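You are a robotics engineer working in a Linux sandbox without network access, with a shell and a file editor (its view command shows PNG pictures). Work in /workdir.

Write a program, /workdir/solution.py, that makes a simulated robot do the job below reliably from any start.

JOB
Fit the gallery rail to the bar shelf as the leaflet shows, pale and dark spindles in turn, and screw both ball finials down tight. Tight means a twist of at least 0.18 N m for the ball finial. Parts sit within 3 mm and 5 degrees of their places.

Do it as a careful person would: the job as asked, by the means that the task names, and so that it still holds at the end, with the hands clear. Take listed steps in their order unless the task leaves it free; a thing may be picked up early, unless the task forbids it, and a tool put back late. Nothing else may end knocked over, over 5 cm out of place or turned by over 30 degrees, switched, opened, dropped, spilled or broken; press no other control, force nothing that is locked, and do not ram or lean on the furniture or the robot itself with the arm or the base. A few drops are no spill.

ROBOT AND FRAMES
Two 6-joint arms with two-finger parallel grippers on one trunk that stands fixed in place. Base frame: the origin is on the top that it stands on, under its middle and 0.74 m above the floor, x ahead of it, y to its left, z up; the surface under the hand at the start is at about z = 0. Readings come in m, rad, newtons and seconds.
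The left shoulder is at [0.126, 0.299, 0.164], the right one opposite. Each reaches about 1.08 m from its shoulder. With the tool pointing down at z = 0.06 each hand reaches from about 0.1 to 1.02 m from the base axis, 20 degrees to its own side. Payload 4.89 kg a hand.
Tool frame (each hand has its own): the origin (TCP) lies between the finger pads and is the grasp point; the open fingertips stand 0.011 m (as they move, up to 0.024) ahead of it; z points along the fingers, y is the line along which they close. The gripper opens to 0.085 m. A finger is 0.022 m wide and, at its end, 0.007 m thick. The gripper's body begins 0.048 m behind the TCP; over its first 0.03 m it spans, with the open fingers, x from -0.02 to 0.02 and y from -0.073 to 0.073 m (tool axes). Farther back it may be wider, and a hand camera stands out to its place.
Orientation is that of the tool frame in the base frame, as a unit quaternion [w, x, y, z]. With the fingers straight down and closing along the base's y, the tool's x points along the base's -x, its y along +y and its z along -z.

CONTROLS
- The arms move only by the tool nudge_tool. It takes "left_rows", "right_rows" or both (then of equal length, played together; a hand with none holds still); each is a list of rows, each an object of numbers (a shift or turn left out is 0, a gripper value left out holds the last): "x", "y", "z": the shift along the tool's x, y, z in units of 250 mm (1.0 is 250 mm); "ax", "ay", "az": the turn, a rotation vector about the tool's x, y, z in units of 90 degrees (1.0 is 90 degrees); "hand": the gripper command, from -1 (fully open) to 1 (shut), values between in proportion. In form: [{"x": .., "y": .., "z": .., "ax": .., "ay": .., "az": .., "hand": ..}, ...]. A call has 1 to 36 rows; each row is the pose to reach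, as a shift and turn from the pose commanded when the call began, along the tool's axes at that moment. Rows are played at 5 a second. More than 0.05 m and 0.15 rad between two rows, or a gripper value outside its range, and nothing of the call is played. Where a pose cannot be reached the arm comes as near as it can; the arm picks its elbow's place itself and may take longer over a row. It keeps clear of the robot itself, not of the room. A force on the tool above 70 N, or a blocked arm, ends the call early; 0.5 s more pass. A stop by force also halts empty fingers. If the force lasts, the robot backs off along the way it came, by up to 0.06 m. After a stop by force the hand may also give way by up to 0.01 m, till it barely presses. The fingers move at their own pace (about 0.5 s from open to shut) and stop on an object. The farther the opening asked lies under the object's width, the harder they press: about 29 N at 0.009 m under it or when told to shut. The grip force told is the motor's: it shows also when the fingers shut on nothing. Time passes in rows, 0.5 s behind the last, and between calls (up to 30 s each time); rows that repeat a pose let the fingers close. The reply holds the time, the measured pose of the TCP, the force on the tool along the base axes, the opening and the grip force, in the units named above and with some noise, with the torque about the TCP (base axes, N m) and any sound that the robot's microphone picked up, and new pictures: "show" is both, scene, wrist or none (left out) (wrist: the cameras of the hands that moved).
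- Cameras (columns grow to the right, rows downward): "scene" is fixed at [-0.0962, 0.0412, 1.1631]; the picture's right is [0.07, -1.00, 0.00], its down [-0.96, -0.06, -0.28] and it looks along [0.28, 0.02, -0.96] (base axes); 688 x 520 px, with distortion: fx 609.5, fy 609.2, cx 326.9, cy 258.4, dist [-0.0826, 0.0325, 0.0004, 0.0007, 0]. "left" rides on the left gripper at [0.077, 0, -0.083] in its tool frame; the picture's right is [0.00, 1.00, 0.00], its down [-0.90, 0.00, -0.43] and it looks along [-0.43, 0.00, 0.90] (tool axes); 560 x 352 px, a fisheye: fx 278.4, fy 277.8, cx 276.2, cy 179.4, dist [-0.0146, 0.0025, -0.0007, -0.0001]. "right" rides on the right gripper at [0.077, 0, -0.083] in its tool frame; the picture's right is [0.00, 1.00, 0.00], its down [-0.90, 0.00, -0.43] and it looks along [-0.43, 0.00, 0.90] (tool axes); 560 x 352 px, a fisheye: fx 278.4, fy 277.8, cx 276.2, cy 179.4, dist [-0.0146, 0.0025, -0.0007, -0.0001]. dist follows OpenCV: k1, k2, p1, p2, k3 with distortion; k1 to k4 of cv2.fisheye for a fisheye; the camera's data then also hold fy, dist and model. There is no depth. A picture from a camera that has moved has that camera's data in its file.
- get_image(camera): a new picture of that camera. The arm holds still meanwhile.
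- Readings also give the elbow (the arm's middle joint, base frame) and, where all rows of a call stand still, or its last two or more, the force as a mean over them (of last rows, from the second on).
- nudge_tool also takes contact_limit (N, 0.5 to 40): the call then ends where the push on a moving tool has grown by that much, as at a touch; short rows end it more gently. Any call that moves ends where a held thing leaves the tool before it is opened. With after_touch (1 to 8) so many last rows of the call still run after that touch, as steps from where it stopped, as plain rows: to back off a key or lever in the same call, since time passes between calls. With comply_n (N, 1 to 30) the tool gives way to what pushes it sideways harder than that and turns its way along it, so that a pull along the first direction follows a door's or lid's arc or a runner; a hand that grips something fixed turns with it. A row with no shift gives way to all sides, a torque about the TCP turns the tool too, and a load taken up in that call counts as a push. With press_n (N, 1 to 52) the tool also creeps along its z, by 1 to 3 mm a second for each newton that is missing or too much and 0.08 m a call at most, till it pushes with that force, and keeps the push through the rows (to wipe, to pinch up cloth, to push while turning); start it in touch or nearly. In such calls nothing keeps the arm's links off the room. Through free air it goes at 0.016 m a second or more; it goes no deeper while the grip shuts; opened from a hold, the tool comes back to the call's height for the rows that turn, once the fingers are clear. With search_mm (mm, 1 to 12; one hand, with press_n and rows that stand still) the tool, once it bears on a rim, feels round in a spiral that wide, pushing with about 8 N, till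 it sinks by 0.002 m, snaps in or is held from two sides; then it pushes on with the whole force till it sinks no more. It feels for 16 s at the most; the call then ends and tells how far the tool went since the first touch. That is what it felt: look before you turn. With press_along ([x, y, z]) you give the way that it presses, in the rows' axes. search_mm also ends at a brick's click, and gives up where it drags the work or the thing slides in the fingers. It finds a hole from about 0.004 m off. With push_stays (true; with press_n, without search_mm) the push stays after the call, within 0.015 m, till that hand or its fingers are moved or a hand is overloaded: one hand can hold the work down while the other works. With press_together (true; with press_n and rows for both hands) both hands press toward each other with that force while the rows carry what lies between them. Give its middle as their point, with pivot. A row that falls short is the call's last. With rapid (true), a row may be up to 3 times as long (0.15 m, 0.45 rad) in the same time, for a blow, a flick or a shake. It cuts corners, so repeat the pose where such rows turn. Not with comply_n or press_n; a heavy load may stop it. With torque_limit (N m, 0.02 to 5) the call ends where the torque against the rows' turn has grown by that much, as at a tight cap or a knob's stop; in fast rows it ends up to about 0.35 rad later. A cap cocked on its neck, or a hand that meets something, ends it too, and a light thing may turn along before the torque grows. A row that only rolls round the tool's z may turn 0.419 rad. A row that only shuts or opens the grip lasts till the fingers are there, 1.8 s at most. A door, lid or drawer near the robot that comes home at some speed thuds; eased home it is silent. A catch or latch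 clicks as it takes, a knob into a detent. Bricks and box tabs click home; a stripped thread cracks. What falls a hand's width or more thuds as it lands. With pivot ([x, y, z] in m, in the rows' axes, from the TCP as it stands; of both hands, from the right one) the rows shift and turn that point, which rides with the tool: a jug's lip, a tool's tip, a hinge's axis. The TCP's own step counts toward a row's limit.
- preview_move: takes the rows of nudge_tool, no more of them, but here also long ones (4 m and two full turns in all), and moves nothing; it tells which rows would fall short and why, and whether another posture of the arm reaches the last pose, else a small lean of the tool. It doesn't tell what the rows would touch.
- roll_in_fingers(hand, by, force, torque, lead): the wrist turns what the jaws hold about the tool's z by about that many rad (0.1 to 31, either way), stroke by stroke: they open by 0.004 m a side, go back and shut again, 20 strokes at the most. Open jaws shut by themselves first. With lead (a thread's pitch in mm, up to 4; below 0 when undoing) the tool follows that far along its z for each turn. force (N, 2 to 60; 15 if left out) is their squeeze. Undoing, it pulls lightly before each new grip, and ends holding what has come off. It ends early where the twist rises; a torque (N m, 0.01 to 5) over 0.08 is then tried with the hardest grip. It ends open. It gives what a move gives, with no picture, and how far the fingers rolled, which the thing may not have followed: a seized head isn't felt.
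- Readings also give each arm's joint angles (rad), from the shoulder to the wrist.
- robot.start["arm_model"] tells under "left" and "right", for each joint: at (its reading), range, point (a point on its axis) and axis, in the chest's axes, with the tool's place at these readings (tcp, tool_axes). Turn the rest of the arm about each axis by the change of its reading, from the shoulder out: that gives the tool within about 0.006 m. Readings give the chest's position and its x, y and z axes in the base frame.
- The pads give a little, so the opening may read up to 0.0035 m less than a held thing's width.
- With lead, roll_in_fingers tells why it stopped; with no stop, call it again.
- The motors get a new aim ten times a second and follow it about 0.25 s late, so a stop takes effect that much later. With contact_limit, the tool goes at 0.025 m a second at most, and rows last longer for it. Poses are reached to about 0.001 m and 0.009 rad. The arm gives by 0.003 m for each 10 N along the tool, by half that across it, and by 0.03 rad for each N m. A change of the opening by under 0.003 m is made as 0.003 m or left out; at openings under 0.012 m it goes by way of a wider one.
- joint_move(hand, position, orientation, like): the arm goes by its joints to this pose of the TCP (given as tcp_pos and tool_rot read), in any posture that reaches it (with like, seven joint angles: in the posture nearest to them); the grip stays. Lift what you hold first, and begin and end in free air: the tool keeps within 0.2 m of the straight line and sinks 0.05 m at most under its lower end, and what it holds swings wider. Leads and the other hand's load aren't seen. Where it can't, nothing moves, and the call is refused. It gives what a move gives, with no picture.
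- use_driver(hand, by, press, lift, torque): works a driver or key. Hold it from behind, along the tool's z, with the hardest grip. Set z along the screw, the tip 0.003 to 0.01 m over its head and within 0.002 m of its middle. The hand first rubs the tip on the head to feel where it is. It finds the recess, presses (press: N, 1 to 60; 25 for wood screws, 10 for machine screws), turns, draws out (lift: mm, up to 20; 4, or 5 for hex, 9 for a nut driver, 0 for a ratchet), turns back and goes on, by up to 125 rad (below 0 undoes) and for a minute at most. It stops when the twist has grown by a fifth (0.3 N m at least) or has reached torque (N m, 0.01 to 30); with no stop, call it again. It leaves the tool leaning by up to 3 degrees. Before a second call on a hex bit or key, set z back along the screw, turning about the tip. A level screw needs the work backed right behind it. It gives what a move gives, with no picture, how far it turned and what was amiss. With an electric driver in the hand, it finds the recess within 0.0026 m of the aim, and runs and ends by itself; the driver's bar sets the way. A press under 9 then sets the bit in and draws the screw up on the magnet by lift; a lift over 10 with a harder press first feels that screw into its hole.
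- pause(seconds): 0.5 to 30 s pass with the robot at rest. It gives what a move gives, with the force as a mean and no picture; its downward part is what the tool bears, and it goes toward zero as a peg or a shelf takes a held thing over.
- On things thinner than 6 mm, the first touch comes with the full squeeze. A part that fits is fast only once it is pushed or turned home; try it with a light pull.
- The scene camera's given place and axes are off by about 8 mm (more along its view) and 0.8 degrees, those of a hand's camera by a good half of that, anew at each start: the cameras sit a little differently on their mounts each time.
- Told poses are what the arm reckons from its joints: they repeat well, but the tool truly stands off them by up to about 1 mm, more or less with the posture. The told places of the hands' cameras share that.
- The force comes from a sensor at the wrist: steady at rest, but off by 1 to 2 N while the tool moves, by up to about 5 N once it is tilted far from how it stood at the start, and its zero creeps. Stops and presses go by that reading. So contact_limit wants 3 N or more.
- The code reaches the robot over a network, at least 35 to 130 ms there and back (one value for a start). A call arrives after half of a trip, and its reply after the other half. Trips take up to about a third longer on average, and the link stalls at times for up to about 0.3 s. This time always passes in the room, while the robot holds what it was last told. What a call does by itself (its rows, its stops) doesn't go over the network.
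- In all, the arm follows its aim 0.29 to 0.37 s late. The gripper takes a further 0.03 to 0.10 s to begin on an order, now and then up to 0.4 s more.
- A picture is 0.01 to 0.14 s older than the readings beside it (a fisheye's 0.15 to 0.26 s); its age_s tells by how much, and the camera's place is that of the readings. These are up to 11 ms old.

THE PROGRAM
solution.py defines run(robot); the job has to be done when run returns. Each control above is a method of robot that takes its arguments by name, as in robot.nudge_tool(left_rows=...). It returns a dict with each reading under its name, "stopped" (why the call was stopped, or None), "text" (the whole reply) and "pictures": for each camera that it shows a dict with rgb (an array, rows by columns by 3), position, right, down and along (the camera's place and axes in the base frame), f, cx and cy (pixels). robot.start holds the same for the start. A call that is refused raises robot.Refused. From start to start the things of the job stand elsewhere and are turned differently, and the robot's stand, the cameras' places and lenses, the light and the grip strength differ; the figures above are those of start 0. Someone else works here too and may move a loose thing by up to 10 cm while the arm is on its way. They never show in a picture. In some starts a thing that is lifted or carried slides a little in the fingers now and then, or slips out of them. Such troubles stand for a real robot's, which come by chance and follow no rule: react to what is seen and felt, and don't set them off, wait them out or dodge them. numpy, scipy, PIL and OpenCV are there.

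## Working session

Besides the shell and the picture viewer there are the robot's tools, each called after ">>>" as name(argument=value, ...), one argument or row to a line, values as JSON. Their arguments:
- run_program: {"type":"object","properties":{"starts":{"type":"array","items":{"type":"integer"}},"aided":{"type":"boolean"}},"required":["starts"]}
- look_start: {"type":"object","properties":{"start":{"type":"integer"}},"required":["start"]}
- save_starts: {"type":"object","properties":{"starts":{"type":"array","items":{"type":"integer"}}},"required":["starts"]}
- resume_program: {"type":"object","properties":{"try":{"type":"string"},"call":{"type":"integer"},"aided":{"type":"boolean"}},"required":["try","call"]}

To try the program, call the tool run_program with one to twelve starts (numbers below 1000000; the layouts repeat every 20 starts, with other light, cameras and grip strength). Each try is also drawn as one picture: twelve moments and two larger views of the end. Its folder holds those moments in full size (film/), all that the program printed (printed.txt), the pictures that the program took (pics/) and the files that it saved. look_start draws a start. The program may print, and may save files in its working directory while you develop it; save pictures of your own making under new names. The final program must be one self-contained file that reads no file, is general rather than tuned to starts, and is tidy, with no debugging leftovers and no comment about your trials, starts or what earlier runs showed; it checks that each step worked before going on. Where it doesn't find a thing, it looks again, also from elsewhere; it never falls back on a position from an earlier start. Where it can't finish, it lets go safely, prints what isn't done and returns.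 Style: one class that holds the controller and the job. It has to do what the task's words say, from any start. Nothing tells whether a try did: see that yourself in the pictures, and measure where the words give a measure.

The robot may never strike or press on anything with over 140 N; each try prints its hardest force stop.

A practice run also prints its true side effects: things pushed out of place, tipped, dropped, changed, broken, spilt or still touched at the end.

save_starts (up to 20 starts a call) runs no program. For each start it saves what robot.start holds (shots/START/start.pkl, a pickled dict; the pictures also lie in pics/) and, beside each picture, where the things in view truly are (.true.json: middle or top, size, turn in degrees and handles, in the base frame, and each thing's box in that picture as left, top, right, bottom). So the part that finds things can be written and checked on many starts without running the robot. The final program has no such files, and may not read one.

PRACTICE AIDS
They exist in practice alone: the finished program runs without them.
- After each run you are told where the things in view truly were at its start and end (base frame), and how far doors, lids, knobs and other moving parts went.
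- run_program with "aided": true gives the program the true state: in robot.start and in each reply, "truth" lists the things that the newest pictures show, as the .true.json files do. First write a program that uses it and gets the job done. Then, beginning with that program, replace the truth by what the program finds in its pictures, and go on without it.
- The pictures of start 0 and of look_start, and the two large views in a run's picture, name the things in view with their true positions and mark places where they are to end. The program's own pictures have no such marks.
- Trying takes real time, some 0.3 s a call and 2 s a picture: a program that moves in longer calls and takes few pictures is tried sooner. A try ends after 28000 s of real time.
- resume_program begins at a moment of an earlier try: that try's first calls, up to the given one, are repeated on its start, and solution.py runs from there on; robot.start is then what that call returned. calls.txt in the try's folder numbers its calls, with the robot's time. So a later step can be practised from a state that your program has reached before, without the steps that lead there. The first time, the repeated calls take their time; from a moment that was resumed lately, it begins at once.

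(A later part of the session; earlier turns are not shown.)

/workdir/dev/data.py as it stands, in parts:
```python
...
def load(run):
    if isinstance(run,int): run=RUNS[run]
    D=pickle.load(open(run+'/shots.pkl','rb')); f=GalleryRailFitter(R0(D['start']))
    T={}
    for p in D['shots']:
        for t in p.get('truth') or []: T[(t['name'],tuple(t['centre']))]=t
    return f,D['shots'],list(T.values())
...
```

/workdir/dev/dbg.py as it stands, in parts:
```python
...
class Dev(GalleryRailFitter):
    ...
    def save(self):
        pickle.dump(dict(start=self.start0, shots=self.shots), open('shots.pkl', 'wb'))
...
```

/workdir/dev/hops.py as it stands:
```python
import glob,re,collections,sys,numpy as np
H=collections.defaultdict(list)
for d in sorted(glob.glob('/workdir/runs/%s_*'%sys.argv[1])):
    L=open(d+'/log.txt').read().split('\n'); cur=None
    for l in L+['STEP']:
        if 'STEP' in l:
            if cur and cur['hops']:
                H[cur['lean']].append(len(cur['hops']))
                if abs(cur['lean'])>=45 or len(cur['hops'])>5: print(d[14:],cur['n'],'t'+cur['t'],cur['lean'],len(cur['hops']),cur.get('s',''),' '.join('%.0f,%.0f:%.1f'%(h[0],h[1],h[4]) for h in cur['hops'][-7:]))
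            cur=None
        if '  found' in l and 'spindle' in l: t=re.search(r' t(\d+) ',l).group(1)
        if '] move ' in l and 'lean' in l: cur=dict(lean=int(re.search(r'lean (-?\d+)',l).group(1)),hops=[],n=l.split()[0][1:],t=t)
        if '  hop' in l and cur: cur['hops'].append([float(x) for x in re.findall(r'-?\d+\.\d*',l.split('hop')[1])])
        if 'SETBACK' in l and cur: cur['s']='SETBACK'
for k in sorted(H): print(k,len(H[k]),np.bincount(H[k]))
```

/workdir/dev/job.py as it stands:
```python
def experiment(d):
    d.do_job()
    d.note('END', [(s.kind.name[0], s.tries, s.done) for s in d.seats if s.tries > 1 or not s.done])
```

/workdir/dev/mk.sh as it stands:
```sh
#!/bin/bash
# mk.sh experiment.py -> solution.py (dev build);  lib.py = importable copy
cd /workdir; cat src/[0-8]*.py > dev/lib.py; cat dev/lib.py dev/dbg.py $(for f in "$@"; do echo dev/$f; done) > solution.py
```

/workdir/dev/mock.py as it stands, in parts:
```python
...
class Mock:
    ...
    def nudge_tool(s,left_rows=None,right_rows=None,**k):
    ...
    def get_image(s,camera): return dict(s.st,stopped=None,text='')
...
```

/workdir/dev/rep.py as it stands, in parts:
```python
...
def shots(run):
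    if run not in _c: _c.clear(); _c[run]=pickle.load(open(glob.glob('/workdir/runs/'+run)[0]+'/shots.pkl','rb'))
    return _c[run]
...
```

```bash
cd /workdir; sed -n 44,66p runs/026_start25/log.txt | cut -c1-220; sed -n 108,129p runs/026_start25/allcalls.txt | cut -c1-330
```

```text
[99 281 #30] STEP pale spindle -0.042 1
[106 304 #33]   found pale spindle [203.6 453.   51.7] t0 m0.92 err[-0.4 -0.  -1.3] tilt 0
[106 304 #33] move right lean -25 open 32 cost 0.4/0.8 to seat [134.6 139.6  65.5] t0
[109 314 #34]   still 0.84
[111 318 #34]   gripped 0.0148 [-1.3 -0.8  1.7] [-1.1 -0.3 -1.4]
[114 327 #35] shelf 0.88 [0.2 0.1 0. ] 0.2
[115 328 #35]   lined up [-0.  -0.4 31.8] 0.3
[116 332 #35]   sank [11.8 -0.7  9.1] [ 0.4 -1.   0.8]
[118 334 #35]   lined up [-0.4 -0.5 13. ] 0.3
[119 336 #35]   hop [-0.4 -0.5] [-0.4 -0.2 10.6] [-0.5 -1.4  7.5]
[120 338 #35]   hop [0.6 0.5] [ 0.9  0.2 10.4] [-1.1 -2.3  5.9]
[121 340 #35]   hop [-0.4 -0.5] [ 0.2 -0.6 10.5] [-0.9 -1.7  7.7]
[122 341 #35]   hop [1.6 1.5] [1.5 1.5 8.6] [-1.  -0.7  0.7]
[123 343 #35]    rim [1.5 1.6 7.7] [-0.9 -1.2 -0.2]
[124 345 #35]   sank [1.3 1.6 0.9] [-0.7 -1.3  0.3]
[127 352 #35] NOTE heard: thud
[128 352 #36] shelf 0.98 [-0.3 -0.3  0. ] -0.18
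[128 352 #36]   seat pale spindle 0.126 0.81 0
[128 352 #36]   seat pale spindle 0.042 0.7 0
[128 352 #36]   seat pale spindle -0.042 0.0 0
[135 369 #39]   closer 0.01
[141 380 #42] STEP pale spindle -0.042 2
[149 408 #45]   found pale spindle [208.1 502.5  52.3] t0 m0.93 err[ 0.1  0.5 -0.7] tilt 0
108 314.0 nudge_tool right 4 {} [214.1 446.  135.5] [-0.9 -0.3  1.1] [  2. -17.  -4.] 0.0325 [ 64.3  56.   41.2  98.8  65.  -85.6] None []
109 314.0 get_image right 0 {} [214.1 446.  135.5] [-0.9 -0.3  1.1] [  2. -17.  -4.] 0.0325 [ 64.3  56.   41.2  98.8  65.  -85.6] None []
110 317.1 nudge_tool right 12 {'contact_limit': 5} [203.7 452.   77. ] [-1.2 -0.4  0.7] [  4. -20.  -3.] 0.0325 [ 65.1  58.7  44.8 105.5  65.  -84.7] None []
111 318.2 nudge_tool right 1 {} [203.7 452.   77.2] [-1.3 -0.8  1.7] [  7. -24.  -6.] 0.0148 [ 65.1  58.7  44.9 105.5  65.1 -84.7] None []
112 319.9 nudge_tool right 5 {} [203.6 451.9 137.2] [-1.3 -0.1 -0.2] [  3. -16.  -4.] 0.0148 [ 65.2  56.6  40.   98.5  65.1 -84.7] None []
113 326.8 nudge_tool right 31 {} [134.6 139.7 130.7] [ 0.4 -1.3 -0.4] [16.  8. -8.] 0.0148 [  65.1   25.7   87.8   89.8   82.  -161.7] None []
114 326.8 get_image right 0 {} [134.6 139.7 130.7] [ 0.4 -1.3 -0.4] [16.  8. -8.] 0.0148 [  65.1   25.7   87.8   89.8   82.  -161.7] None []
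115 328.1 nudge_tool right 3 {} [146.7 139.5 122.8] [ 0.2 -1.3 -0.1] [18.  4. -8.] 0.0148 [  64.2   26.5   87.9   90.6   82.4 -162.6] None []
116 331.6 nudge_tool right 15 {'contact_limit': 3} [146.5 139.6 100.1] [ 0.4 -1.   0.8] [20.  5. -8.] 0.0148 [  64.2   27.8   89.5   93.5   82.4 -162.6] stopped in row 14 (right hand): the force on the tool changed by as much as was asked; the commanded pose now lies on the row's line, as far along as the tool got []
117 332.8 nudge_tool right 3 {} [134.9 140.8 103.1] [ 0.3 -0.7 -0.4] [ 8.  7. -4.] 0.0148 [  65.1   27.4   89.6   93.4   82.  -161.7] None []
118 333.9 nudge_tool right 2 {} [134.3 139.8 103.1] [ 0.4 -0.7  0.1] [13.  6. -7.] 0.0145 [  65.2   27.3   89.8   93.5   82.  -161.7] None []
119 335.8 nudge_tool right 6 {} [134.4 140.3 100.7] [-0.5 -1.4  7.5] [-7.  9. -4.] 0.0145 [  65.2   27.6   89.8   93.6   82.  -161.7] None []
120 337.6 nudge_tool right 6 {} [135.8 140.5 100.5] [-1.1 -2.3  5.9] [14.  7. -9.] 0.0145 [  65.1   27.7   89.7   93.6   82.  -161.8] None []
121 339.5 nudge_tool right 6 {} [135.  139.9 100.6] [-0.9 -1.7  7.7] [-1.  2. -4.] 0.0145 [  65.1   27.6   89.8   93.6   82.  -161.7] None []
122 341.4 nudge_tool right 6 {} [136.3 141.7  98.7] [-1.  -0.7  0.7] [20. -5. -3.] 0.0145 [  65.1   27.8   89.7   93.9   82.  -161.8] None []
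123 342.6 nudge_tool right 3 {} [136.2 141.9  97.8] [-0.9 -1.2 -0.2] [20. -5. -3.] 0.0145 [  65.1   27.9   89.7   94.    82.  -161.8] None []
124 345.3 nudge_tool right 10 {'contact_limit': 5} [136.  141.9  91. ] [-0.7 -1.3  0.3] [18. -5. -6.] 0.0145 [  65.1   28.4   90.1   94.9   82.  -161.8] stopped in row 10 (right hand): the force on the tool changed by as much as was asked; the commanded pose now lies on the row's line, as far along as the tool got []
125 346.4 nudge_tool right 1 {} [136.  141.9  91. ] [-0.3 -1.6 -0.5] [19.  0. -7.] 0.0244 [  65.1   28.4   90.1   94.9   82.  -161.8] None []
126 348.0 nudge_tool right 5 {} [137.1 141.7 141. ] [ 0.2 -1.3  0. ] [ 17.   3. -10.] 0.0244 [  65.    25.5   86.5   88.3   82.1 -161.8] None []
127 351.7 nudge_tool right 15 {} [139.5 120.7 172.7] [-0.9  0.   0.1] [  1. -12.  -1.] 0.0853 [  59.8    8.3  108.8  116.4   73.4 -121.3] None ['heard: thud']
128 351.7 get_image right 0 {} [139.5 120.7 172.7] [-0.9  0.   0.1] [  1. -12.  -1.] 0.0853 [  59.8    8.3  108.8  116.4   73.4 -121.3] None []
129 353.3 nudge_tool right 4 {} [146.5 135.2 159.3] [-0.9 -0.8 -0.2] [10. -9. -4.] 0.0853 [  58.    16.3   99.2  101.9   69.1 -124.4] None []
```

```bash
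cd /workdir; cat dev/t.py; python dev/hops.py 026 2>&1 | tail -20
```

```text
from data import *
import sys
run=glob.glob('/workdir/runs/%s*'%sys.argv[1])[0]
D=pickle.load(open(run+'/shots.pkl','rb')); S=D['shots']
ims=[]
for i in map(int,sys.argv[2:]):
    im=cv2.resize(S[i]['rgb'].astype(np.float32),None,fx=.7,fy=.7,interpolation=cv2.INTER_AREA)
    cv2.putText(im,str(i),(5,20),0,.7,(255,255,0),2); ims.append(im)
sheet(ims,3)
026_start14 129 t0 -25 6  -0,0:10.0 1,-1:9.7 -0,0:9.8 -1,1:9.6 -0,-1:9.7 2,-2:7.1
026_start16 250 t92 -45 30 SETBACK -7,2:8.8 -1,1:8.8 7,-2:8.7 -3,2:8.4 1,1:8.6 6,-1:8.3 -3,-0:8.6
026_start16 306 t92 55 30 SETBACK 5,-1:9.0 -2,-1:9.0 0,-2:9.1 -1,2:8.8 -7,2:8.9 1,1:8.8 3,-0:8.8
026_start16 364 t92 -55 30 SETBACK 6,-1:8.6 4,-0:8.6 -4,1:8.6 -1,1:8.4 3,-1:8.2 7,-2:8.5 -5,2:8.4
026_start16 419 t92 -55 1  0,0:7.3
-55 2 [0 1 0 0 0 0 0 0 0 0 0 0 0 0 0 0 0 0 0 0 0 0 0 0 0 0 0 0 0 0 1]
-45 1 [0 0 0 0 0 0 0 0 0 0 0 0 0 0 0 0 0 0 0 0 0 0 0 0 0 0 0 0 0 0 1]
-25 16 [ 0 10  2  2  1  0  1]
-12 43 [ 0 39  4]
0 20 [ 0 17  2  1]
12 1 [0 0 0 0 1]
55 1 [0 0 0 0 0 0 0 0 0 0 0 0 0 0 0 0 0 0 0 0 0 0 0 0 0 0 0 0 0 0 1]
```

```bash
cd /workdir/dev; python t.py 026_start25 33 34 35 36 37 38; python - <<'EOF'
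import pickle,glob,numpy as np
np.set_printoptions(precision=4,suppress=True)
S=pickle.load(open('/workdir/runs/026_start25/shots.pkl','rb'))['shots']
for i in range(33,42):
    print(i,S[i]['call'],[(t['name'][:4],np.round(np.array(t['centre'])*1000).astype(int).tolist(),t.get('tilt')) for t in S[i]['truth'] if 'pale' in t['name'] or 'shelf' in t['name']])
EOF
```

```text
33 109 [('bar ', [188, 96, 60], 0), ('pale', [208, 503, 53], 0), ('pale', [204, 453, 53], 0), ('pale', [131, 56, 66], 0), ('pale', [129, -28, 66], 0)]
34 114 [('bar ', [188, 96, 60], 0), ('pale', [208, 502, 53], 0), ('pale', [134, 139, 106], 0), ('pale', [131, 56, 66], 0), ('pale', [129, -28, 66], 0)]
35 128 [('bar ', [188, 96, 60], 0), ('pale', [208, 502, 53], 0), ('pale', [-248, -32, -731], 92), ('pale', [131, 56, 66], 0), ('pale', [129, -28, 66], 0)]
36 130 [('bar ', [188, 96, 60], 0), ('pale', [208, 502, 53], 0), ('pale', [-248, -32, -731], 92), ('pale', [131, 56, 66], 0), ('pale', [129, -28, 66], 0)]
37 132 [('bar ', [188, 96, 60], 0), ('pale', [208, 502, 53], 0), ('pale', [-248, -32, -731], 92), ('pale', [131, 56, 66], 0), ('pale', [129, -28, 66], 0)]
38 135 [('bar ', [188, 96, 60], 0), ('pale', [208, 502, 53], 0), ('pale', [-248, -32, -731], 92), ('pale', [131, 56, 66], 0), ('pale', [129, -28, 66], 0)]
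39 137 [('bar ', [188, 96, 60], 0), ('pale', [208, 502, 53], 0), ('pale', [-248, -32, -731], 92), ('pale', [131, 56, 66], 0), ('pale', [129, -28, 66], 0)]
40 139 [('bar ', [188, 96, 60], 0), ('pale', [208, 502, 53], 0), ('pale', [-248, -32, -731], 92), ('pale', [131, 56, 66], 0), ('pale', [129, -28, 66], 0)]
41 141 [('bar ', [188, 96, 60], 0), ('pale', [208, 502, 53], 0), ('pale', [-248, -32, -731], 92), ('pale', [131, 56, 66], 0), ('pale', [129, -28, 66], 0)]
```

View /workdir/v/a.png

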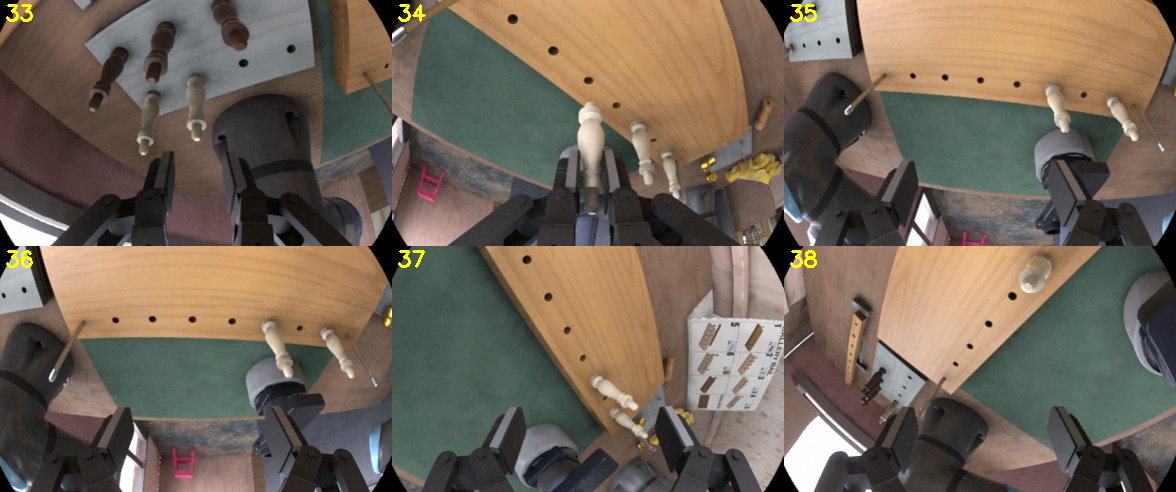

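```bash
cd /workdir; ls runs/026_start25 | head; sed -n 116,130p runs/026_start25/calls.txt | cut -c1-200; cat dev/x_common.py | head -30; ls dev/e1*.py; cat dev/e13.py | head -30
```

```text
allcalls.txt
calls.txt
film
film.png
log.txt
pics
printed.txt
shots.pkl
solution.py
116 331.6 s nudge_tool
117 332.8 s nudge_tool
118 333.9 s nudge_tool
119 335.8 s nudge_tool
120 337.6 s nudge_tool
121 339.5 s nudge_tool
122 341.4 s nudge_tool
123 342.6 s nudge_tool
124 345.3 s nudge_tool
125 346.4 s nudge_tool
126 348.0 s nudge_tool
127 351.7 s nudge_tool
128 351.8 s get_image
129 353.3 s nudge_tool
130 353.4 s get_image
FLIP=np.diag([-1.,1,-1])
def tool_at(place,paxes,g,spin):
    axes=paxes@turn(spin*Z)@turn(g.lean*Y)@FLIP
    return place+paxes[:,2]*g.height-axes@g.pad,axes
def balls_of(kind,place,axis):
    pr=KINDS[kind].profile; hs=np.arange(0.004,pr[-1,0],0.006)
    return np.column_stack([place+hs[:,None]*axis,np.minimum(np.interp(hs,*pr.T),np.minimum(hs,pr[-1,0]-hs))])
def line(d,hand,place,axes,back):
    qs=[d.posture(hand,place+back*t,axes) for t in np.linspace(0,1,int(np.linalg.norm(back)/.015)+2)]
    return None if any(q is None for q in qs) else np.array(qs)
def best_spin(d,hand,place,paxes,g,opening,up,ignore,load=None):
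    out=[]
    for spin in np.arange(0,360,15)*DEG:
        p,a=tool_at(place,paxes,g,spin); qs=line(d,hand,p,a,up*Z)
        if qs is None: continue
        room=d.clearance(hand,qs,opening,load,ignore).min()
        if room>0: out.append((d.effort(hand,qs[-1])*.002-min(room,.012),spin,p,a,qs[-1]))
    return min(out,key=lambda o:o[0]) if out else None
def setup(d,hands=('left','right')):
    d.raise_arms(); d.sh={}
    for hand in hands:
        s=SIDE[hand]; d.park(OTHER[hand]); d.tag='over'
        vs=[d.look(hand,np.array([.21,.05,.03]),[np.array([.24,.05,.42])],[X,-X])]
        sh=d.spot_shelf(vs[0]); d.tag='cal'
        for e,dn in (([.03,0,.21],X),([.06,-.08*s,.21],s*Y),([.14,0,.2],-X),([.04,.1*s,.21],-s*Y)):
            v=d.look(hand,sh.place,[sh.place+e+Z*k*.03 for k in range(3)],[dn])
            if v: vs.append(v)
        d.log(hand,d.calibrate(hand,vs,sh),sh.place); d.sh[hand]=sh; note(d)
    d.shelf=sh
def note(d):
dev/e1.py
dev/e10.py
dev/e11.py
dev/e12.py
dev/e13.py
def experiment(d):
    setup(d,('right',)); d.parts=parts=room_from_truth(d); hand='right'; sh=d.sh[hand]
    ax=turn(21*DEG*Y); lf=([t for t in d.start0['truth'] if 'leaflet' in t['name']]+[dict(centre=[.5,-.27])])[0]
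    d.things['leaflet']=[box(np.array([lf['centre'][0]-.1,lf['centre'][1],0])+ax@[.08,0,.143],ax,[.16,.44,.286])]
    known=list(d.T.values())
    def changes(w):
        d.tag=w; d.shoot(hand); out=[]
        for t in d.state['truth']:
            same=[k for k in known if k['name']==t['name']]
            if same and min(np.linalg.norm(np.subtract(k['centre'],t['centre'])) for k in same)>.004 and not ('spindle' in t['name'] and t['centre'][2]>.06 and 'block' not in t['name']):
                d.log('MOVED',w,t['name'],t['centre'],t.get('yaw'),t.get('tilt'),'was',[k['centre'] for k in same][:1]); known.append(t)
    def inhand(w):
        changes(w); p,a=d.pose(hand); L=d.load[hand]; e=p+a@(L.place+.0415*L.axis)
        t=min([t for t in d.state['truth'] if t['name'].endswith('spindle')],key=lambda t:np.linalg.norm(t['centre']-e),default=None)
        if t is None: d.log('no truth'); return
        off=np.array(t['centre'])-e
        if np.linalg.norm(off)>.002 or t['tilt']>2: d.log('SLID',w,'world',off*1000,'tool',a.T@off*1000,'tilt',t['tilt'],'w',d.width(hand),'lean',L.g.lean/DEG)
        if np.linalg.norm(off)<.04: L.place=L.place+a.T@off*(np.linalg.norm(off)>.002)
    pale=sorted([p for p in parts if 'pale' in p.name],key=lambda p:p.place[1]); dark=sorted([p for p in parts if 'dark' in p.name],key=lambda p:p.place[1])
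    for part,k in zip(pale+dark,(-3,-1,1,3,-2,0,2)):
        try:
            for lean in ((0,) if part.place[1]<.42 else ())+(25,-25,15,0):
                if pick(d,hand,part,Item(lean=lean*DEG,height=.06,pad=np.array([0,0,.008]))): break
            if d.width(hand)<.005: changes('empty'); d.log('EMPTY'); d.load[hand]=None; continue
            inhand('lifted')
            foot=d.on_shelf(sh,k*PITCH,0,-TENON)
            p,a=over(d,hand,foot,.04,['shelf']); inhand('over'); p=foot-a@d.load[hand].place
            d.slide(hand,p-Z*.002,step=.004,contact_limit=5); left=d.pose(hand)[0]-p; d.log('left',left*1000)
            if .005<left[2]<.013: search(d,hand,8); d.log('left',(d.pose(hand)[0]-p)*1000)
            release(d,hand,'s%d'%k,foot)
```

```bash
cd /workdir; cat > solution.py <<'EOF'
import numpy as np
from scipy.spatial.transform import Rotation
from PIL import Image
def run(robot):
    def show(tag):
        r = robot.get_image(camera='right')
        Image.fromarray(r['pictures']['right']['rgb']).save('p_%s.png' % tag)
        print(tag, round(r['time_s'],1), r['right_tcp_pos'], r['right_gripper_width'], [(t['centre'], t.get('tilt')) for t in r['truth'] if t['name'].startswith('pale') and abs(t['centre'][1]-.14)<.06 or t['centre'][2]<0])
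        return r
    r = show('held')
    robot.nudge_tool(right_rows=[dict(hand=1-2*.0245/.085)]); r = show('open')
    w,x,y,z = r['right_tool_rot']; R = Rotation.from_quat([x,y,z,w]).as_matrix()
    robot.nudge_tool(right_rows=[dict(zip('xyz', map(float, R.T @ [0,0,h] / .25))) for h in (.01,.02,.03,.04,.05)]); show('up')
    robot.pause(seconds=3); show('later')
EOF
```

```text
(no output)
```

>>> resume_program(
  try="026_start25",
  call=124,
  aided=true,
)

```text
start 25: the program crashed; ended at 345 s after 1 calls; force stops 0; side effects: gr spindle2 is still touched; picture: runs/027_start25/film.png
truly, at the start (base frame, m): bar shelf middle [0.188, 0.096, 0.06], turned -92.0 degrees; pale spindle middle [0.208, 0.503, 0.053], turned -95.0 degrees; dark spindle middle [0.268, 0.498, 0.053], turned -95.0 degrees; pale spindle middle [0.204, 0.453, 0.053], turned -95.0 degrees; dark spindle middle [0.263, 0.448, 0.053], turned -95.0 degrees; pale spindle middle [0.199, 0.403, 0.053], turned -95.0 degrees; dark spindle middle [0.259, 0.398, 0.053], turned -95.0 degrees; pale spindle middle [0.195, 0.353, 0.053], turned -95.0 degrees; end post middle [0.307, -0.118, 0.011], turned -24.0 degrees; end post middle [0.245, -0.322, 0.013], turned -169.0 degrees; hand rail middle [0.371, 0.475, 0.021], turned 79.0 degrees; ball finial middle [0.166, -0.168, 0.022], turned -67.0 degrees; ball finial middle [0.152, -0.288, 0.015], turned -114.0 degrees; gallery rail leaflet middle [0.508, -0.274, 0.133], turned -93.0 degrees; rail rest middle [0.348, 0.388, 0.007], turned -91.0 degrees; spindle block middle [0.231, 0.425, 0.011], turned -95.0 degrees
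truly, at the end (base frame, m): bar shelf middle [0.188, 0.096, 0.06], turned -92.0 degrees; pale spindle middle [0.208, 0.502, 0.053], turned -95.0 degrees; dark spindle middle [0.268, 0.497, 0.053], turned -95.0 degrees; pale spindle middle [0.135, 0.141, 0.066], turned -16.0 degrees; dark spindle middle [0.263, 0.448, 0.053], turned -95.0 degrees; pale spindle middle [0.131, 0.056, 0.066], turned -35.0 degrees; dark spindle middle [0.259, 0.398, 0.053], turned -95.0 degrees; pale spindle middle [0.129, -0.028, 0.066], turned -20.0 degrees; end post middle [0.307, -0.118, 0.011], turned -24.0 degrees; end post middle [0.245, -0.322, 0.013], turned -169.0 degrees; hand rail middle [0.371, 0.475, 0.021], turned 79.0 degrees; ball finial middle [0.166, -0.168, 0.022], turned -67.0 degrees; ball finial middle [0.152, -0.288, 0.015], turned -114.0 degrees; spindle block middle [0.231, 0.425, 0.011], turned -95.0 degrees; rail rest middle [0.348, 0.388, 0.007], turned -91.0 degrees; peg board middle [0.219, -0.207, 0.012], turned -92.0 degrees
Traceback (most recent call last):
  File "solution.py", line 10, in run
    r = show('held')
  File "solution.py", line 8, in show
    print(tag, round(r['time_s'],1), r['right_tcp_pos'], r['right_gripper_width'], [(t['centre'], t.get('tilt')) for t in r['truth'] if t['name'].startswith('pale') and abs(t['centre'][1]-.14)<.06 or t['centre'][2]<0])
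                     ~^^^^^^^^^^
KeyError: 'time_s'
```

```bash
cd /workdir; sed -i "s/round(r\['time_s'\],1), r\['right_tcp_pos'\], r\['right_gripper_width'\], //; s/r = show('open')/r2 = show('open')/; s/robot.nudge_tool(right_rows=\[dict(hand=1-2\*.0245\/.085)\]);/r = robot.nudge_tool(right_rows=[dict(hand=1-2*.0245\/.085)]);/" solution.py; cat solution.py
```

```text
import numpy as np
from scipy.spatial.transform import Rotation
from PIL import Image
def run(robot):
    def show(tag):
        r = robot.get_image(camera='right')
        Image.fromarray(r['pictures']['right']['rgb']).save('p_%s.png' % tag)
        print(tag, [(t['centre'], t.get('tilt')) for t in r['truth'] if t['name'].startswith('pale') and abs(t['centre'][1]-.14)<.06 or t['centre'][2]<0])
        return r
    r = show('held')
    r = robot.nudge_tool(right_rows=[dict(hand=1-2*.0245/.085)]); r2 = show('open')
    w,x,y,z = r['right_tool_rot']; R = Rotation.from_quat([x,y,z,w]).as_matrix()
    robot.nudge_tool(right_rows=[dict(zip('xyz', map(float, R.T @ [0,0,h] / .25))) for h in (.01,.02,.03,.04,.05)]); show('up')
    robot.pause(seconds=3); show('later')
```

>>> resume_program(
  try="026_start25",
  call=124,
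  aided=true,
)

```text
start 25: the program ran to its end; ended at 352 s after 7 calls; force stops 0; side effects: none; picture: runs/028_start25/film.png
truly, at the start (base frame, m): bar shelf middle [0.188, 0.096, 0.06], turned -92.0 degrees; pale spindle middle [0.208, 0.503, 0.053], turned -95.0 degrees; dark spindle middle [0.268, 0.498, 0.053], turned -95.0 degrees; pale spindle middle [0.204, 0.453, 0.053], turned -95.0 degrees; dark spindle middle [0.263, 0.448, 0.053], turned -95.0 degrees; pale spindle middle [0.199, 0.403, 0.053], turned -95.0 degrees; dark spindle middle [0.259, 0.398, 0.053], turned -95.0 degrees; pale spindle middle [0.195, 0.353, 0.053], turned -95.0 degrees; end post middle [0.307, -0.118, 0.011], turned -24.0 degrees; end post middle [0.245, -0.322, 0.013], turned -169.0 degrees; hand rail middle [0.371, 0.475, 0.021], turned 79.0 degrees; ball finial middle [0.166, -0.168, 0.022], turned -67.0 degrees; ball finial middle [0.152, -0.288, 0.015], turned -114.0 degrees; gallery rail leaflet middle [0.508, -0.274, 0.133], turned -93.0 degrees; rail rest middle [0.348, 0.388, 0.007], turned -91.0 degrees; spindle block middle [0.231, 0.425, 0.011], turned -95.0 degrees
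truly, at the end (base frame, m): bar shelf middle [0.188, 0.096, 0.06], turned -92.0 degrees; pale spindle middle [0.208, 0.502, 0.053], turned -95.0 degrees; dark spindle middle [0.268, 0.497, 0.053], turned -95.0 degrees; pale spindle middle [0.135, 0.14, 0.066], turned -16.0 degrees; dark spindle middle [0.263, 0.448, 0.053], turned -95.0 degrees; pale spindle middle [0.131, 0.056, 0.066], turned -35.0 degrees; dark spindle middle [0.259, 0.398, 0.053], turned -95.0 degrees; pale spindle middle [0.129, -0.028, 0.066], turned -20.0 degrees; end post middle [0.307, -0.118, 0.011], turned -24.0 degrees; end post middle [0.245, -0.322, 0.013], turned -169.0 degrees; hand rail middle [0.371, 0.475, 0.021], turned 79.0 degrees; ball finial middle [0.166, -0.168, 0.022], turned -67.0 degrees; ball finial middle [0.152, -0.288, 0.015], turned -114.0 degrees; spindle block middle [0.231, 0.425, 0.011], turned -95.0 degrees; rail rest middle [0.348, 0.388, 0.007], turned -91.0 degrees; peg board middle [0.219, -0.207, 0.012], turned -92.0 degrees
held [([0.135, 0.141, 0.066], 2)]
open [([0.135, 0.14, 0.066], 0)]
up [([0.135, 0.14, 0.066], 0)]
later [([0.135, 0.14, 0.066], 0)]
```

```bash
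cd /workdir; cat > solution.py <<'EOF'
from PIL import Image
def run(robot):
    def show(tag):
        r = robot.get_image(camera='right')
        Image.fromarray(r['pictures']['right']['rgb']).save('p_%s.png' % tag)
        print(tag, [(t['centre'], t.get('tilt')) for t in r['truth'] if t['name'].startswith('pale')])
    print(robot.start['text'][:1500])
    show('now'); robot.pause(seconds=3); show('later')
EOF
```

```text
(no output)
```

>>> resume_program(
  try="026_start25",
  call=127,
  aided=true,
)

```text
start 25: the program ran to its end; ended at 356 s after 3 calls; force stops 0; side effects: gr spindle2 on the floor; picture: runs/029_start25/film.png
truly, at the start (base frame, m): bar shelf middle [0.188, 0.096, 0.06], turned -92.0 degrees; pale spindle middle [0.208, 0.503, 0.053], turned -95.0 degrees; dark spindle middle [0.268, 0.498, 0.053], turned -95.0 degrees; pale spindle middle [0.204, 0.453, 0.053], turned -95.0 degrees; dark spindle middle [0.263, 0.448, 0.053], turned -95.0 degrees; pale spindle middle [0.199, 0.403, 0.053], turned -95.0 degrees; dark spindle middle [0.259, 0.398, 0.053], turned -95.0 degrees; pale spindle middle [0.195, 0.353, 0.053], turned -95.0 degrees; end post middle [0.307, -0.118, 0.011], turned -24.0 degrees; end post middle [0.245, -0.322, 0.013], turned -169.0 degrees; hand rail middle [0.371, 0.475, 0.021], turned 79.0 degrees; ball finial middle [0.166, -0.168, 0.022], turned -67.0 degrees; ball finial middle [0.152, -0.288, 0.015], turned -114.0 degrees; gallery rail leaflet middle [0.508, -0.274, 0.133], turned -93.0 degrees; rail rest middle [0.348, 0.388, 0.007], turned -91.0 degrees; spindle block middle [0.231, 0.425, 0.011], turned -95.0 degrees
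truly, at the end (base frame, m): bar shelf middle [0.188, 0.096, 0.06], turned -92.0 degrees; pale spindle middle [0.208, 0.502, 0.053], turned -95.0 degrees; dark spindle middle [0.268, 0.497, 0.053], turned -95.0 degrees; dark spindle middle [0.263, 0.448, 0.053], turned -95.0 degrees; pale spindle middle [0.131, 0.056, 0.066], turned -35.0 degrees; dark spindle middle [0.259, 0.398, 0.053], turned -95.0 degrees; pale spindle middle [0.129, -0.028, 0.066], turned -20.0 degrees; end post middle [0.307, -0.118, 0.011], turned -24.0 degrees; end post middle [0.245, -0.322, 0.013], turned -169.0 degrees; hand rail middle [0.371, 0.475, 0.021], turned 79.0 degrees; ball finial middle [0.166, -0.168, 0.022], turned -67.0 degrees; ball finial middle [0.152, -0.288, 0.015], turned -114.0 degrees; spindle block middle [0.231, 0.425, 0.011], turned -95.0 degrees; peg board middle [0.219, -0.207, 0.012], turned -92.0 degrees; rail rest middle [0.348, 0.388, 0.007], turned -91.0 degrees
time_s: 351.7
left_tcp_pos: [0.0303, 0.2021, 0.7195]
left_tool_rot: [-0.001, 0.502, 0.865, 0.0]
left_contact_force: [0.6, 0.1, 0.5]
left_mean force: [0.61, 0.11, 0.33]
left_moment: [-0.01, 0.07, 0.0]
left_gripper_width: 0.0853
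left_gripper_force: 0.0
left_joint angles: [1.049, -0.096, 0.0, 0.393, 0.295, 1.569, -0.002]
left_elbow: [0.0338, 0.4519, 0.587]
right_tcp_pos: [0.1394, 0.1207, 0.1728]
right_tool_rot: [-0.068, 0.99, 0.009, -0.127]
right_contact_force: [-0.9, 0.0, 0.1]
right_mean force: [-0.61, -0.14, -0.04]
right_moment: [0.01, -0.12, -0.01]
right_gripper_width: 0.0853
right_gripper_force: 0.1
right_joint angles: [1.044, 0.145, 0.0, 1.899, 2.032, 1.281, -2.117]
right_elbow: [0.085, -0.363, 0.585]
right joints allow a turn about the tool's z of: [5.061, -0.873]
chest position: [-0.0001, -0.0, 0.164]
chest axes: [[1.0, 0.0, 0.0], [0.0, 1.0, 0.0], [0.0, 0.0, 1.0]]
heard: thud
now [([0.208, 0.502, 0.053], 0), ([-0.248, -0.032, -0.731], 92), ([0.131, 0.056, 0.066], 0), ([0.129, -0.028, 0.066], 0)]
later [([0.208, 0.502, 0.053], 0), ([-0.248, -0.032, -0.731], 92), ([0.131, 0.056, 0.066], 0), ([0.129, -0.028, 0.066], 0)]
```

>>> resume_program(
  try="026_start25",
  call=126,
  aided=true,
)

```text
start 25: the program ran to its end; ended at 352 s after 3 calls; force stops 0; side effects: gr spindle2 on the floor; picture: runs/030_start25/film.png
truly, at the start (base frame, m): bar shelf middle [0.188, 0.096, 0.06], turned -92.0 degrees; pale spindle middle [0.208, 0.503, 0.053], turned -95.0 degrees; dark spindle middle [0.268, 0.498, 0.053], turned -95.0 degrees; pale spindle middle [0.204, 0.453, 0.053], turned -95.0 degrees; dark spindle middle [0.263, 0.448, 0.053], turned -95.0 degrees; pale spindle middle [0.199, 0.403, 0.053], turned -95.0 degrees; dark spindle middle [0.259, 0.398, 0.053], turned -95.0 degrees; pale spindle middle [0.195, 0.353, 0.053], turned -95.0 degrees; end post middle [0.307, -0.118, 0.011], turned -24.0 degrees; end post middle [0.245, -0.322, 0.013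], turned -169.0 degrees; hand rail middle [0.371, 0.475, 0.021], turned 79.0 degrees; ball finial middle [0.166, -0.168, 0.022], turned -67.0 degrees; ball finial middle [0.152, -0.288, 0.015], turned -114.0 degrees; gallery rail leaflet middle [0.508, -0.274, 0.133], turned -93.0 degrees; rail rest middle [0.348, 0.388, 0.007], turned -91.0 degrees; spindle block middle [0.231, 0.425, 0.011], turned -95.0 degrees
truly, at the end (base frame, m): bar shelf middle [0.188, 0.096, 0.06], turned -92.0 degrees; pale spindle middle [0.208, 0.502, 0.053], turned -95.0 degrees; dark spindle middle [0.268, 0.497, 0.053], turned -95.0 degrees; dark spindle middle [0.263, 0.448, 0.053], turned -95.0 degrees; pale spindle middle [0.131, 0.056, 0.066], turned -35.0 degrees; dark spindle middle [0.259, 0.398, 0.053], turned -95.0 degrees; pale spindle middle [0.129, -0.028, 0.066], turned -20.0 degrees; end post middle [0.307, -0.118, 0.011], turned -24.0 degrees; end post middle [0.245, -0.322, 0.013], turned -169.0 degrees; hand rail middle [0.371, 0.475, 0.021], turned 79.0 degrees; ball finial middle [0.166, -0.168, 0.022], turned -67.0 degrees; ball finial middle [0.152, -0.288, 0.015], turned -114.0 degrees; spindle block middle [0.231, 0.425, 0.011], turned -95.0 degrees; rail rest middle [0.348, 0.388, 0.007], turned -91.0 degrees; peg board middle [0.219, -0.207, 0.012], turned -92.0 degrees
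time_s: 348.0
left_tcp_pos: [0.0303, 0.2021, 0.7195]
left_tool_rot: [-0.001, 0.502, 0.865, 0.0]
left_contact_force: [0.6, 0.0, 0.4]
left_moment: [0.01, 0.07, 0.01]
left_gripper_width: 0.0853
left_gripper_force: 0.1
left_joint angles: [1.049, -0.096, 0.0, 0.393, 0.295, 1.569, -0.002]
left_elbow: [0.0341, 0.4521, 0.587]
right_tcp_pos: [0.1368, 0.1416, 0.141]
right_tool_rot: [0.085, 0.902, 0.375, -0.198]
right_contact_force: [0.2, -1.3, 0.0]
right_moment: [0.17, 0.03, -0.1]
right_gripper_width: 0.0244
right_gripper_force: 0.0
right_joint angles: [1.134, 0.445, 0.0, 1.51, 1.541, 1.433, -2.824]
right_elbow: [0.1309, -0.2511, 0.548]
right joints allow a turn about the tool's z of: [5.76, -0.175]
chest position: [-0.0001, -0.0, 0.164]
chest axes: [[1.0, 0.0, 0.0], [0.0, 1.0, 0.0], [0.0, 0.0, 1.0]]
now [([0.208, 0.502, 0.053], 0), ([-0.156, 0.069, 0.009], 92), ([0.131, 0.056, 0.066], 0), ([0.129, -0.028, 0.066], 0)]
later [([0.208, 0.502, 0.053], 0), ([-0.248, -0.032, -0.731], 92), ([0.131, 0.056, 0.066], 0), ([0.129, -0.028, 0.066], 0)]
```

```bash
cd /workdir; cat > solution.py <<'EOF'
from PIL import Image
def run(robot):
    def show(tag):
        r = robot.get_image(camera='right')
        Image.fromarray(r['pictures']['right']['rgb']).save('p_%s.png' % tag)
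        print(tag, [(t['centre'], t.get('tilt')) for t in r['truth'] if t['name'].startswith('pale')][1])
    for i in range(8): show('n%d' % i)
    robot.pause(seconds=3); show('later')
EOF
```

```text
(no output)
```

>>> resume_program(
  try="026_start25",
  call=125,
  aided=true,
)

```text
start 25: the program ran to its end; ended at 351 s after 10 calls; force stops 0; side effects: gr spindle2 on the floor; picture: runs/031_start25/film.png
truly, at the start (base frame, m): bar shelf middle [0.188, 0.096, 0.06], turned -92.0 degrees; pale spindle middle [0.208, 0.503, 0.053], turned -95.0 degrees; dark spindle middle [0.268, 0.498, 0.053], turned -95.0 degrees; pale spindle middle [0.204, 0.453, 0.053], turned -95.0 degrees; dark spindle middle [0.263, 0.448, 0.053], turned -95.0 degrees; pale spindle middle [0.199, 0.403, 0.053], turned -95.0 degrees; dark spindle middle [0.259, 0.398, 0.053], turned -95.0 degrees; pale spindle middle [0.195, 0.353, 0.053], turned -95.0 degrees; end post middle [0.307, -0.118, 0.011], turned -24.0 degrees; end post middle [0.245, -0.322, 0.013], turned -169.0 degrees; hand rail middle [0.371, 0.475, 0.021], turned 79.0 degrees; ball finial middle [0.166, -0.168, 0.022], turned -67.0 degrees; ball finial middle [0.152, -0.288, 0.015], turned -114.0 degrees; gallery rail leaflet middle [0.508, -0.274, 0.133], turned -93.0 degrees; rail rest middle [0.348, 0.388, 0.007], turned -91.0 degrees; spindle block middle [0.231, 0.425, 0.011], turned -95.0 degrees
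truly, at the end (base frame, m): bar shelf middle [0.188, 0.096, 0.06], turned -92.0 degrees; pale spindle middle [0.208, 0.502, 0.053], turned -95.0 degrees; dark spindle middle [0.268, 0.497, 0.053], turned -95.0 degrees; dark spindle middle [0.263, 0.448, 0.053], turned -95.0 degrees; pale spindle middle [0.131, 0.056, 0.066], turned -35.0 degrees; dark spindle middle [0.259, 0.398, 0.053], turned -95.0 degrees; pale spindle middle [0.129, -0.028, 0.066], turned -20.0 degrees; end post middle [0.307, -0.118, 0.011], turned -24.0 degrees; end post middle [0.245, -0.322, 0.013], turned -169.0 degrees; hand rail middle [0.371, 0.475, 0.021], turned 79.0 degrees; ball finial middle [0.166, -0.168, 0.022], turned -67.0 degrees; ball finial middle [0.152, -0.288, 0.015], turned -114.0 degrees; spindle block middle [0.231, 0.425, 0.011], turned -95.0 degrees; rail rest middle [0.348, 0.388, 0.007], turned -91.0 degrees; peg board middle [0.219, -0.207, 0.012], turned -92.0 degrees
n0 ([0.065, 0.106, 0.05], 73)
n1 ([0.024, 0.086, 0.021], 86)
n2 ([0.001, 0.092, 0.009], 93)
n3 ([-0.027, 0.096, 0.009], 92)
n4 ([-0.054, 0.096, 0.009], 92)
n5 ([-0.074, 0.095, 0.009], 92)
n6 ([-0.094, 0.091, 0.009], 92)
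n7 ([-0.113, 0.087, 0.009], 92)
later ([-0.282, -0.031, -0.731], 92)
```

```bash
cd /workdir; dev/mk.sh job.py; awk '/^\[22[0-9] /,/^\[42[0-9] /' runs/026_start16/log.txt | grep -v "  hop\|  seat \|rejected" | cut -c1-200 | head -90
```

```text
[220 623 #60]   found dark spindle [266.5 497.   52.3] t0 m0.63 err[ 0.5  0.  -0.7] tilt 0
[220 623 #60] move right lean -12 open 32 cost 0.8/1.0 to seat [179.8 151.9  65.3] t0
[223 635 #61]   still 0.57
[225 639 #61]   gripped 0.0144 [-0.6 -1.2  1. ] [ 0.9 -0.2  0.4]
[227 645 #61] STOPPED nudge_tool stopped in row 15 (right hand): the held thing left the tool; the commanded pose is now the measured one
[227 645 #61] NOTE heard: thud
[227 645 #61] SETBACK the right arm was stopped on its way: stopped in row 15 (right hand): the held thing left the tool; the commanded pose is now the measured one
[227 645 #61] STEP dark spindle -0.084 2
[232 654 #62] shelf 0.95 [ 0.1 -0.1  0. ] 0.01
[238 666 #65]   closer 0.01
[244 675 #68]   found dark spindle [270.2 235.2  41.6] t92 m0.74 err[ 0.2 -0.8 -1.4] tilt 92
[250 690 #71]   found dark spindle [270.1 235.4  42.7] t92 m0.78 err[ 0.1 -0.6 -0.3] tilt 92
[250 690 #71] move right lean -45 open 32 cost 1.8/2.6 to seat [180.  151.9  65.3] t0
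[252 697 #72]   still 0.62
[254 701 #72]   gripped 0.0148 [ 0.6 -2.8  1.2] [-0.1  0.3  0.1]
[259 719 #73] shelf 0.99 [-0.7  0.5  0. ] 0.03
[260 720 #73]   lined up [-0.3  0.3 32.1] 0.2
[261 724 #73]   sank [11.3 -2.5 10.5] [-1.8 -2.   1.2]
[263 726 #73]   lined up [-0.1 -0.2 12.8] 0.2
[293 785 #73] SETBACK the spindle did not find its hole
[293 785 #73] STEP dark spindle -0.084 3
[298 802 #73]   set down [ 0.5  1.2 -2.2] [-0.1  0.2  1.8]
[306 824 #76]   found dark spindle [420.2  62.8   8.6] t92 m0.66 err[ 0.2 -0.2  0.6] tilt 92
[306 824 #76] move right lean 55 open 32 cost 0.6/1.9 to seat [179.2 152.4  65.3] t0
[308 827 #77]   still 0.62
[310 832 #77]   gripped 0.0148 [-0.2  0.6  0.3] [-0.1 -0.7  0.2]
[314 843 #78] shelf 0.94 [ 0.5 -0.5  0. ] -0.09
[317 847 #78]   lined up [-0.4  0.2 32.3] 0.2
[318 850 #78]   sank [11.  -2.5 11.5] [-1.4 -1.7  1.4]
[321 854 #78]   lined up [-0.6  1.  12.4] 0.2
[351 912 #78] SETBACK the spindle did not find its hole
[351 912 #78] STEP dark spindle -0.084 4
[356 930 #78]   set down [ 0.4  0.8 -2. ] [0.4 0.5 1.3]
[364 946 #81]   found dark spindle [420.2  62.4   8.1] t92 m0.72 err[0.2 0.4 0.1] tilt 92
[364 946 #81] move right lean -55 open 32 cost 0.8/1.8 to seat [179.8 151.9  65.3] t0
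[366 950 #82]   still 0.67
[368 954 #82]   gripped 0.0148 [0.5 0.7 0.8] [ 0.3 -0.4 -0.2]
[372 966 #83] shelf 0.95 [-0.7  0.9  0. ] 0.15
[373 968 #83]   lined up [-0.3  0.2 32.3] 0.1
[374 971 #83]   sank [11.5 -2.  10.9] [-0.6 -1.4  1.2]
[377 974 #83]   lined up [ 0.7 -0.4 12.6] 0.0
[407 1033 #83] SETBACK the spindle did not find its hole
[407 1033 #83] STEP dark spindle -0.084 5
[411 1048 #83]   set down [ 0.1 -0.4 -1.3] [1.5 0.9 2.2]
[419 1070 #86]   found dark spindle [417.3  60.1   7.9] t92 m0.68 err[-0.7  0.1 -0.1] tilt 92
[419 1070 #86] move right lean -55 open 32 cost 0.8/1.8 to seat [178.9 152.8  65.3] t0
[421 1075 #87]   still 0.66
```

```bash
cd /workdir; grep "  hop\|rim" runs/026_start16/log.txt | awk '{print $1}' | tr -d '[' | head -0; awk '/^\[26[0-9] /,/^\[27[2-9] /' runs/026_start16/log.txt | cut -c1-160 | head -16; awk '/^\[42[0-9] /,/^\[44[0-9] /' runs/026_start16/log.txt | cut -c1-160 | head -16; cd dev; python t.py 026_start16 72 77 82 87 73 78; python - <<'EOF'
import pickle,glob,numpy as np
np.set_printoptions(precision=4,suppress=True)
S=pickle.load(open('/workdir/runs/026_start16/shots.pkl','rb'))['shots']
for i in (71,72,73,76,77,78,81,82,83,86,87,88):
    print(i,S[i]['call'],[(np.round(np.array(t['centre'])*1000).astype(int).tolist(),t.get('tilt'),t.get('yaw')) for t in S[i]['truth'] if 'dark' in t['name'] and t['centre'][1]>.05][-1:], [(t['centre'],t['yaw']) for t in S[i]['truth'] if 'shelf' in t['name']])
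EOF
```

```text
[260 720 #73]   lined up [-0.3  0.3 32.1] 0.2
[261 724 #73]   sank [11.3 -2.5 10.5] [-1.8 -2.   1.2]
[263 726 #73]   lined up [-0.1 -0.2 12.8] 0.2
[264 728 #73]   hop [-0.1 -0.2] [-0.6 -0.5  9.9] [-2.1 -2.7  8.3]
[265 730 #73]   hop [ 0.9 -0.2] [ 0.2 -0.2  9.7] [-1.8 -2.7  9.3]
[266 732 #73]   hop [-1.1  0.8] [-1.8  0.7  9.8] [-1.6 -3.1  9.7]
[267 734 #73]   hop [-1.1 -0.2] [-1.3 -0.5  9.7] [-1.5 -3.1  8.9]
[268 736 #73]   hop [ 1.9 -0.2] [ 1.4 -0.6  9.5] [-1.8 -2.4  8.4]
[269 738 #73]   hop [-0.1  0.8] [-0.7  0.5  9.6] [-1.8 -2.6  7.2]
[270 740 #73]   hop [-2.1  0.8] [-2.4  1.   9.6] [-2.1 -2.9  8.9]
[271 742 #73]   hop [-0.1 -1.2] [-0.6 -1.3  9.5] [-1.7 -2.7  9.2]
[272 744 #73]   hop [ 2.9 -1.2] [ 2.5 -1.2  9.5] [-1.9 -2.1  7.3]
[421 1075 #87]   still 0.66
[423 1080 #87]   gripped 0.0148 [1.7 1.  0.9] [-0.2 -0.   0.2]
[426 1090 #88] shelf 0.94 [-0. -0.  0.] -0.13
[429 1094 #88]   lined up [-0.3 -0.1 31.2] 0.2
[430 1097 #88]   sank [10.7 -3.3 10.5] [-1.1 -0.9  1.7]
[432 1099 #88]   lined up [ 0.4  0.4 13.4] 0.2
[433 1101 #88]   hop [0.4 0.4] [0.1 0.2 7.3] [-1.  -2.1  0.5]
[434 1104 #88]   sank [0.1 0.6 0.1] [-1.1 -0.7  1.6]
[438 1110 #89] shelf 0.93 [ 0.7 -0.8  0. ] 0.03
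[438 1110 #89]   seat pale spindle 0.126 0.72 0
[438 1110 #89]   seat pale spindle 0.042 0.64 0
[438 1110 #89]   seat pale spindle -0.042 0.48 0
[438 1110 #89]   seat pale spindle -0.126 0.31 0
[438 1110 #89]   seat dark spindle 0.084 0.54 0
[438 1110 #89]   seat dark spindle -0.0 0.51 0
[438 1110 #89]   seat dark spindle -0.084 0.41 0
71 252 [([159, 70, 66], 0, 42.0)] [([0.212, 0.057, 0.06], -104.0)]
72 259 [([159, 70, 66], 0, 42.0)] [([0.212, 0.057, 0.06], -104.0)]
73 302 [([159, 70, 66], 0, 42.0)] [([0.212, 0.057, 0.06], -104.0)]
76 308 [([159, 70, 66], 0, 42.0)] [([0.212, 0.057, 0.06], -104.0)]
77 314 [([159, 70, 66], 0, 42.0)] [([0.212, 0.057, 0.06], -104.0)]
78 360 [([159, 70, 66], 0, 42.0)] [([0.212, 0.057, 0.06], -104.0)]
81 366 [([159, 70, 66], 0, 42.0)] [([0.212, 0.057, 0.06], -104.0)]
82 372 [([159, 70, 66], 0, 42.0)] [([0.212, 0.057, 0.06], -104.0)]
83 415 [([159, 70, 66], 0, 42.0)] [([0.212, 0.057, 0.06], -104.0)]
86 421 [([159, 70, 66], 0, 42.0)] [([0.212, 0.057, 0.06], -104.0)]
87 426 [([159, 70, 66], 0, 42.0)] [([0.212, 0.057, 0.06], -104.0)]
88 438 [([159, 70, 66], 0, 42.0)] [([0.212, 0.057, 0.06], -104.0)]
```

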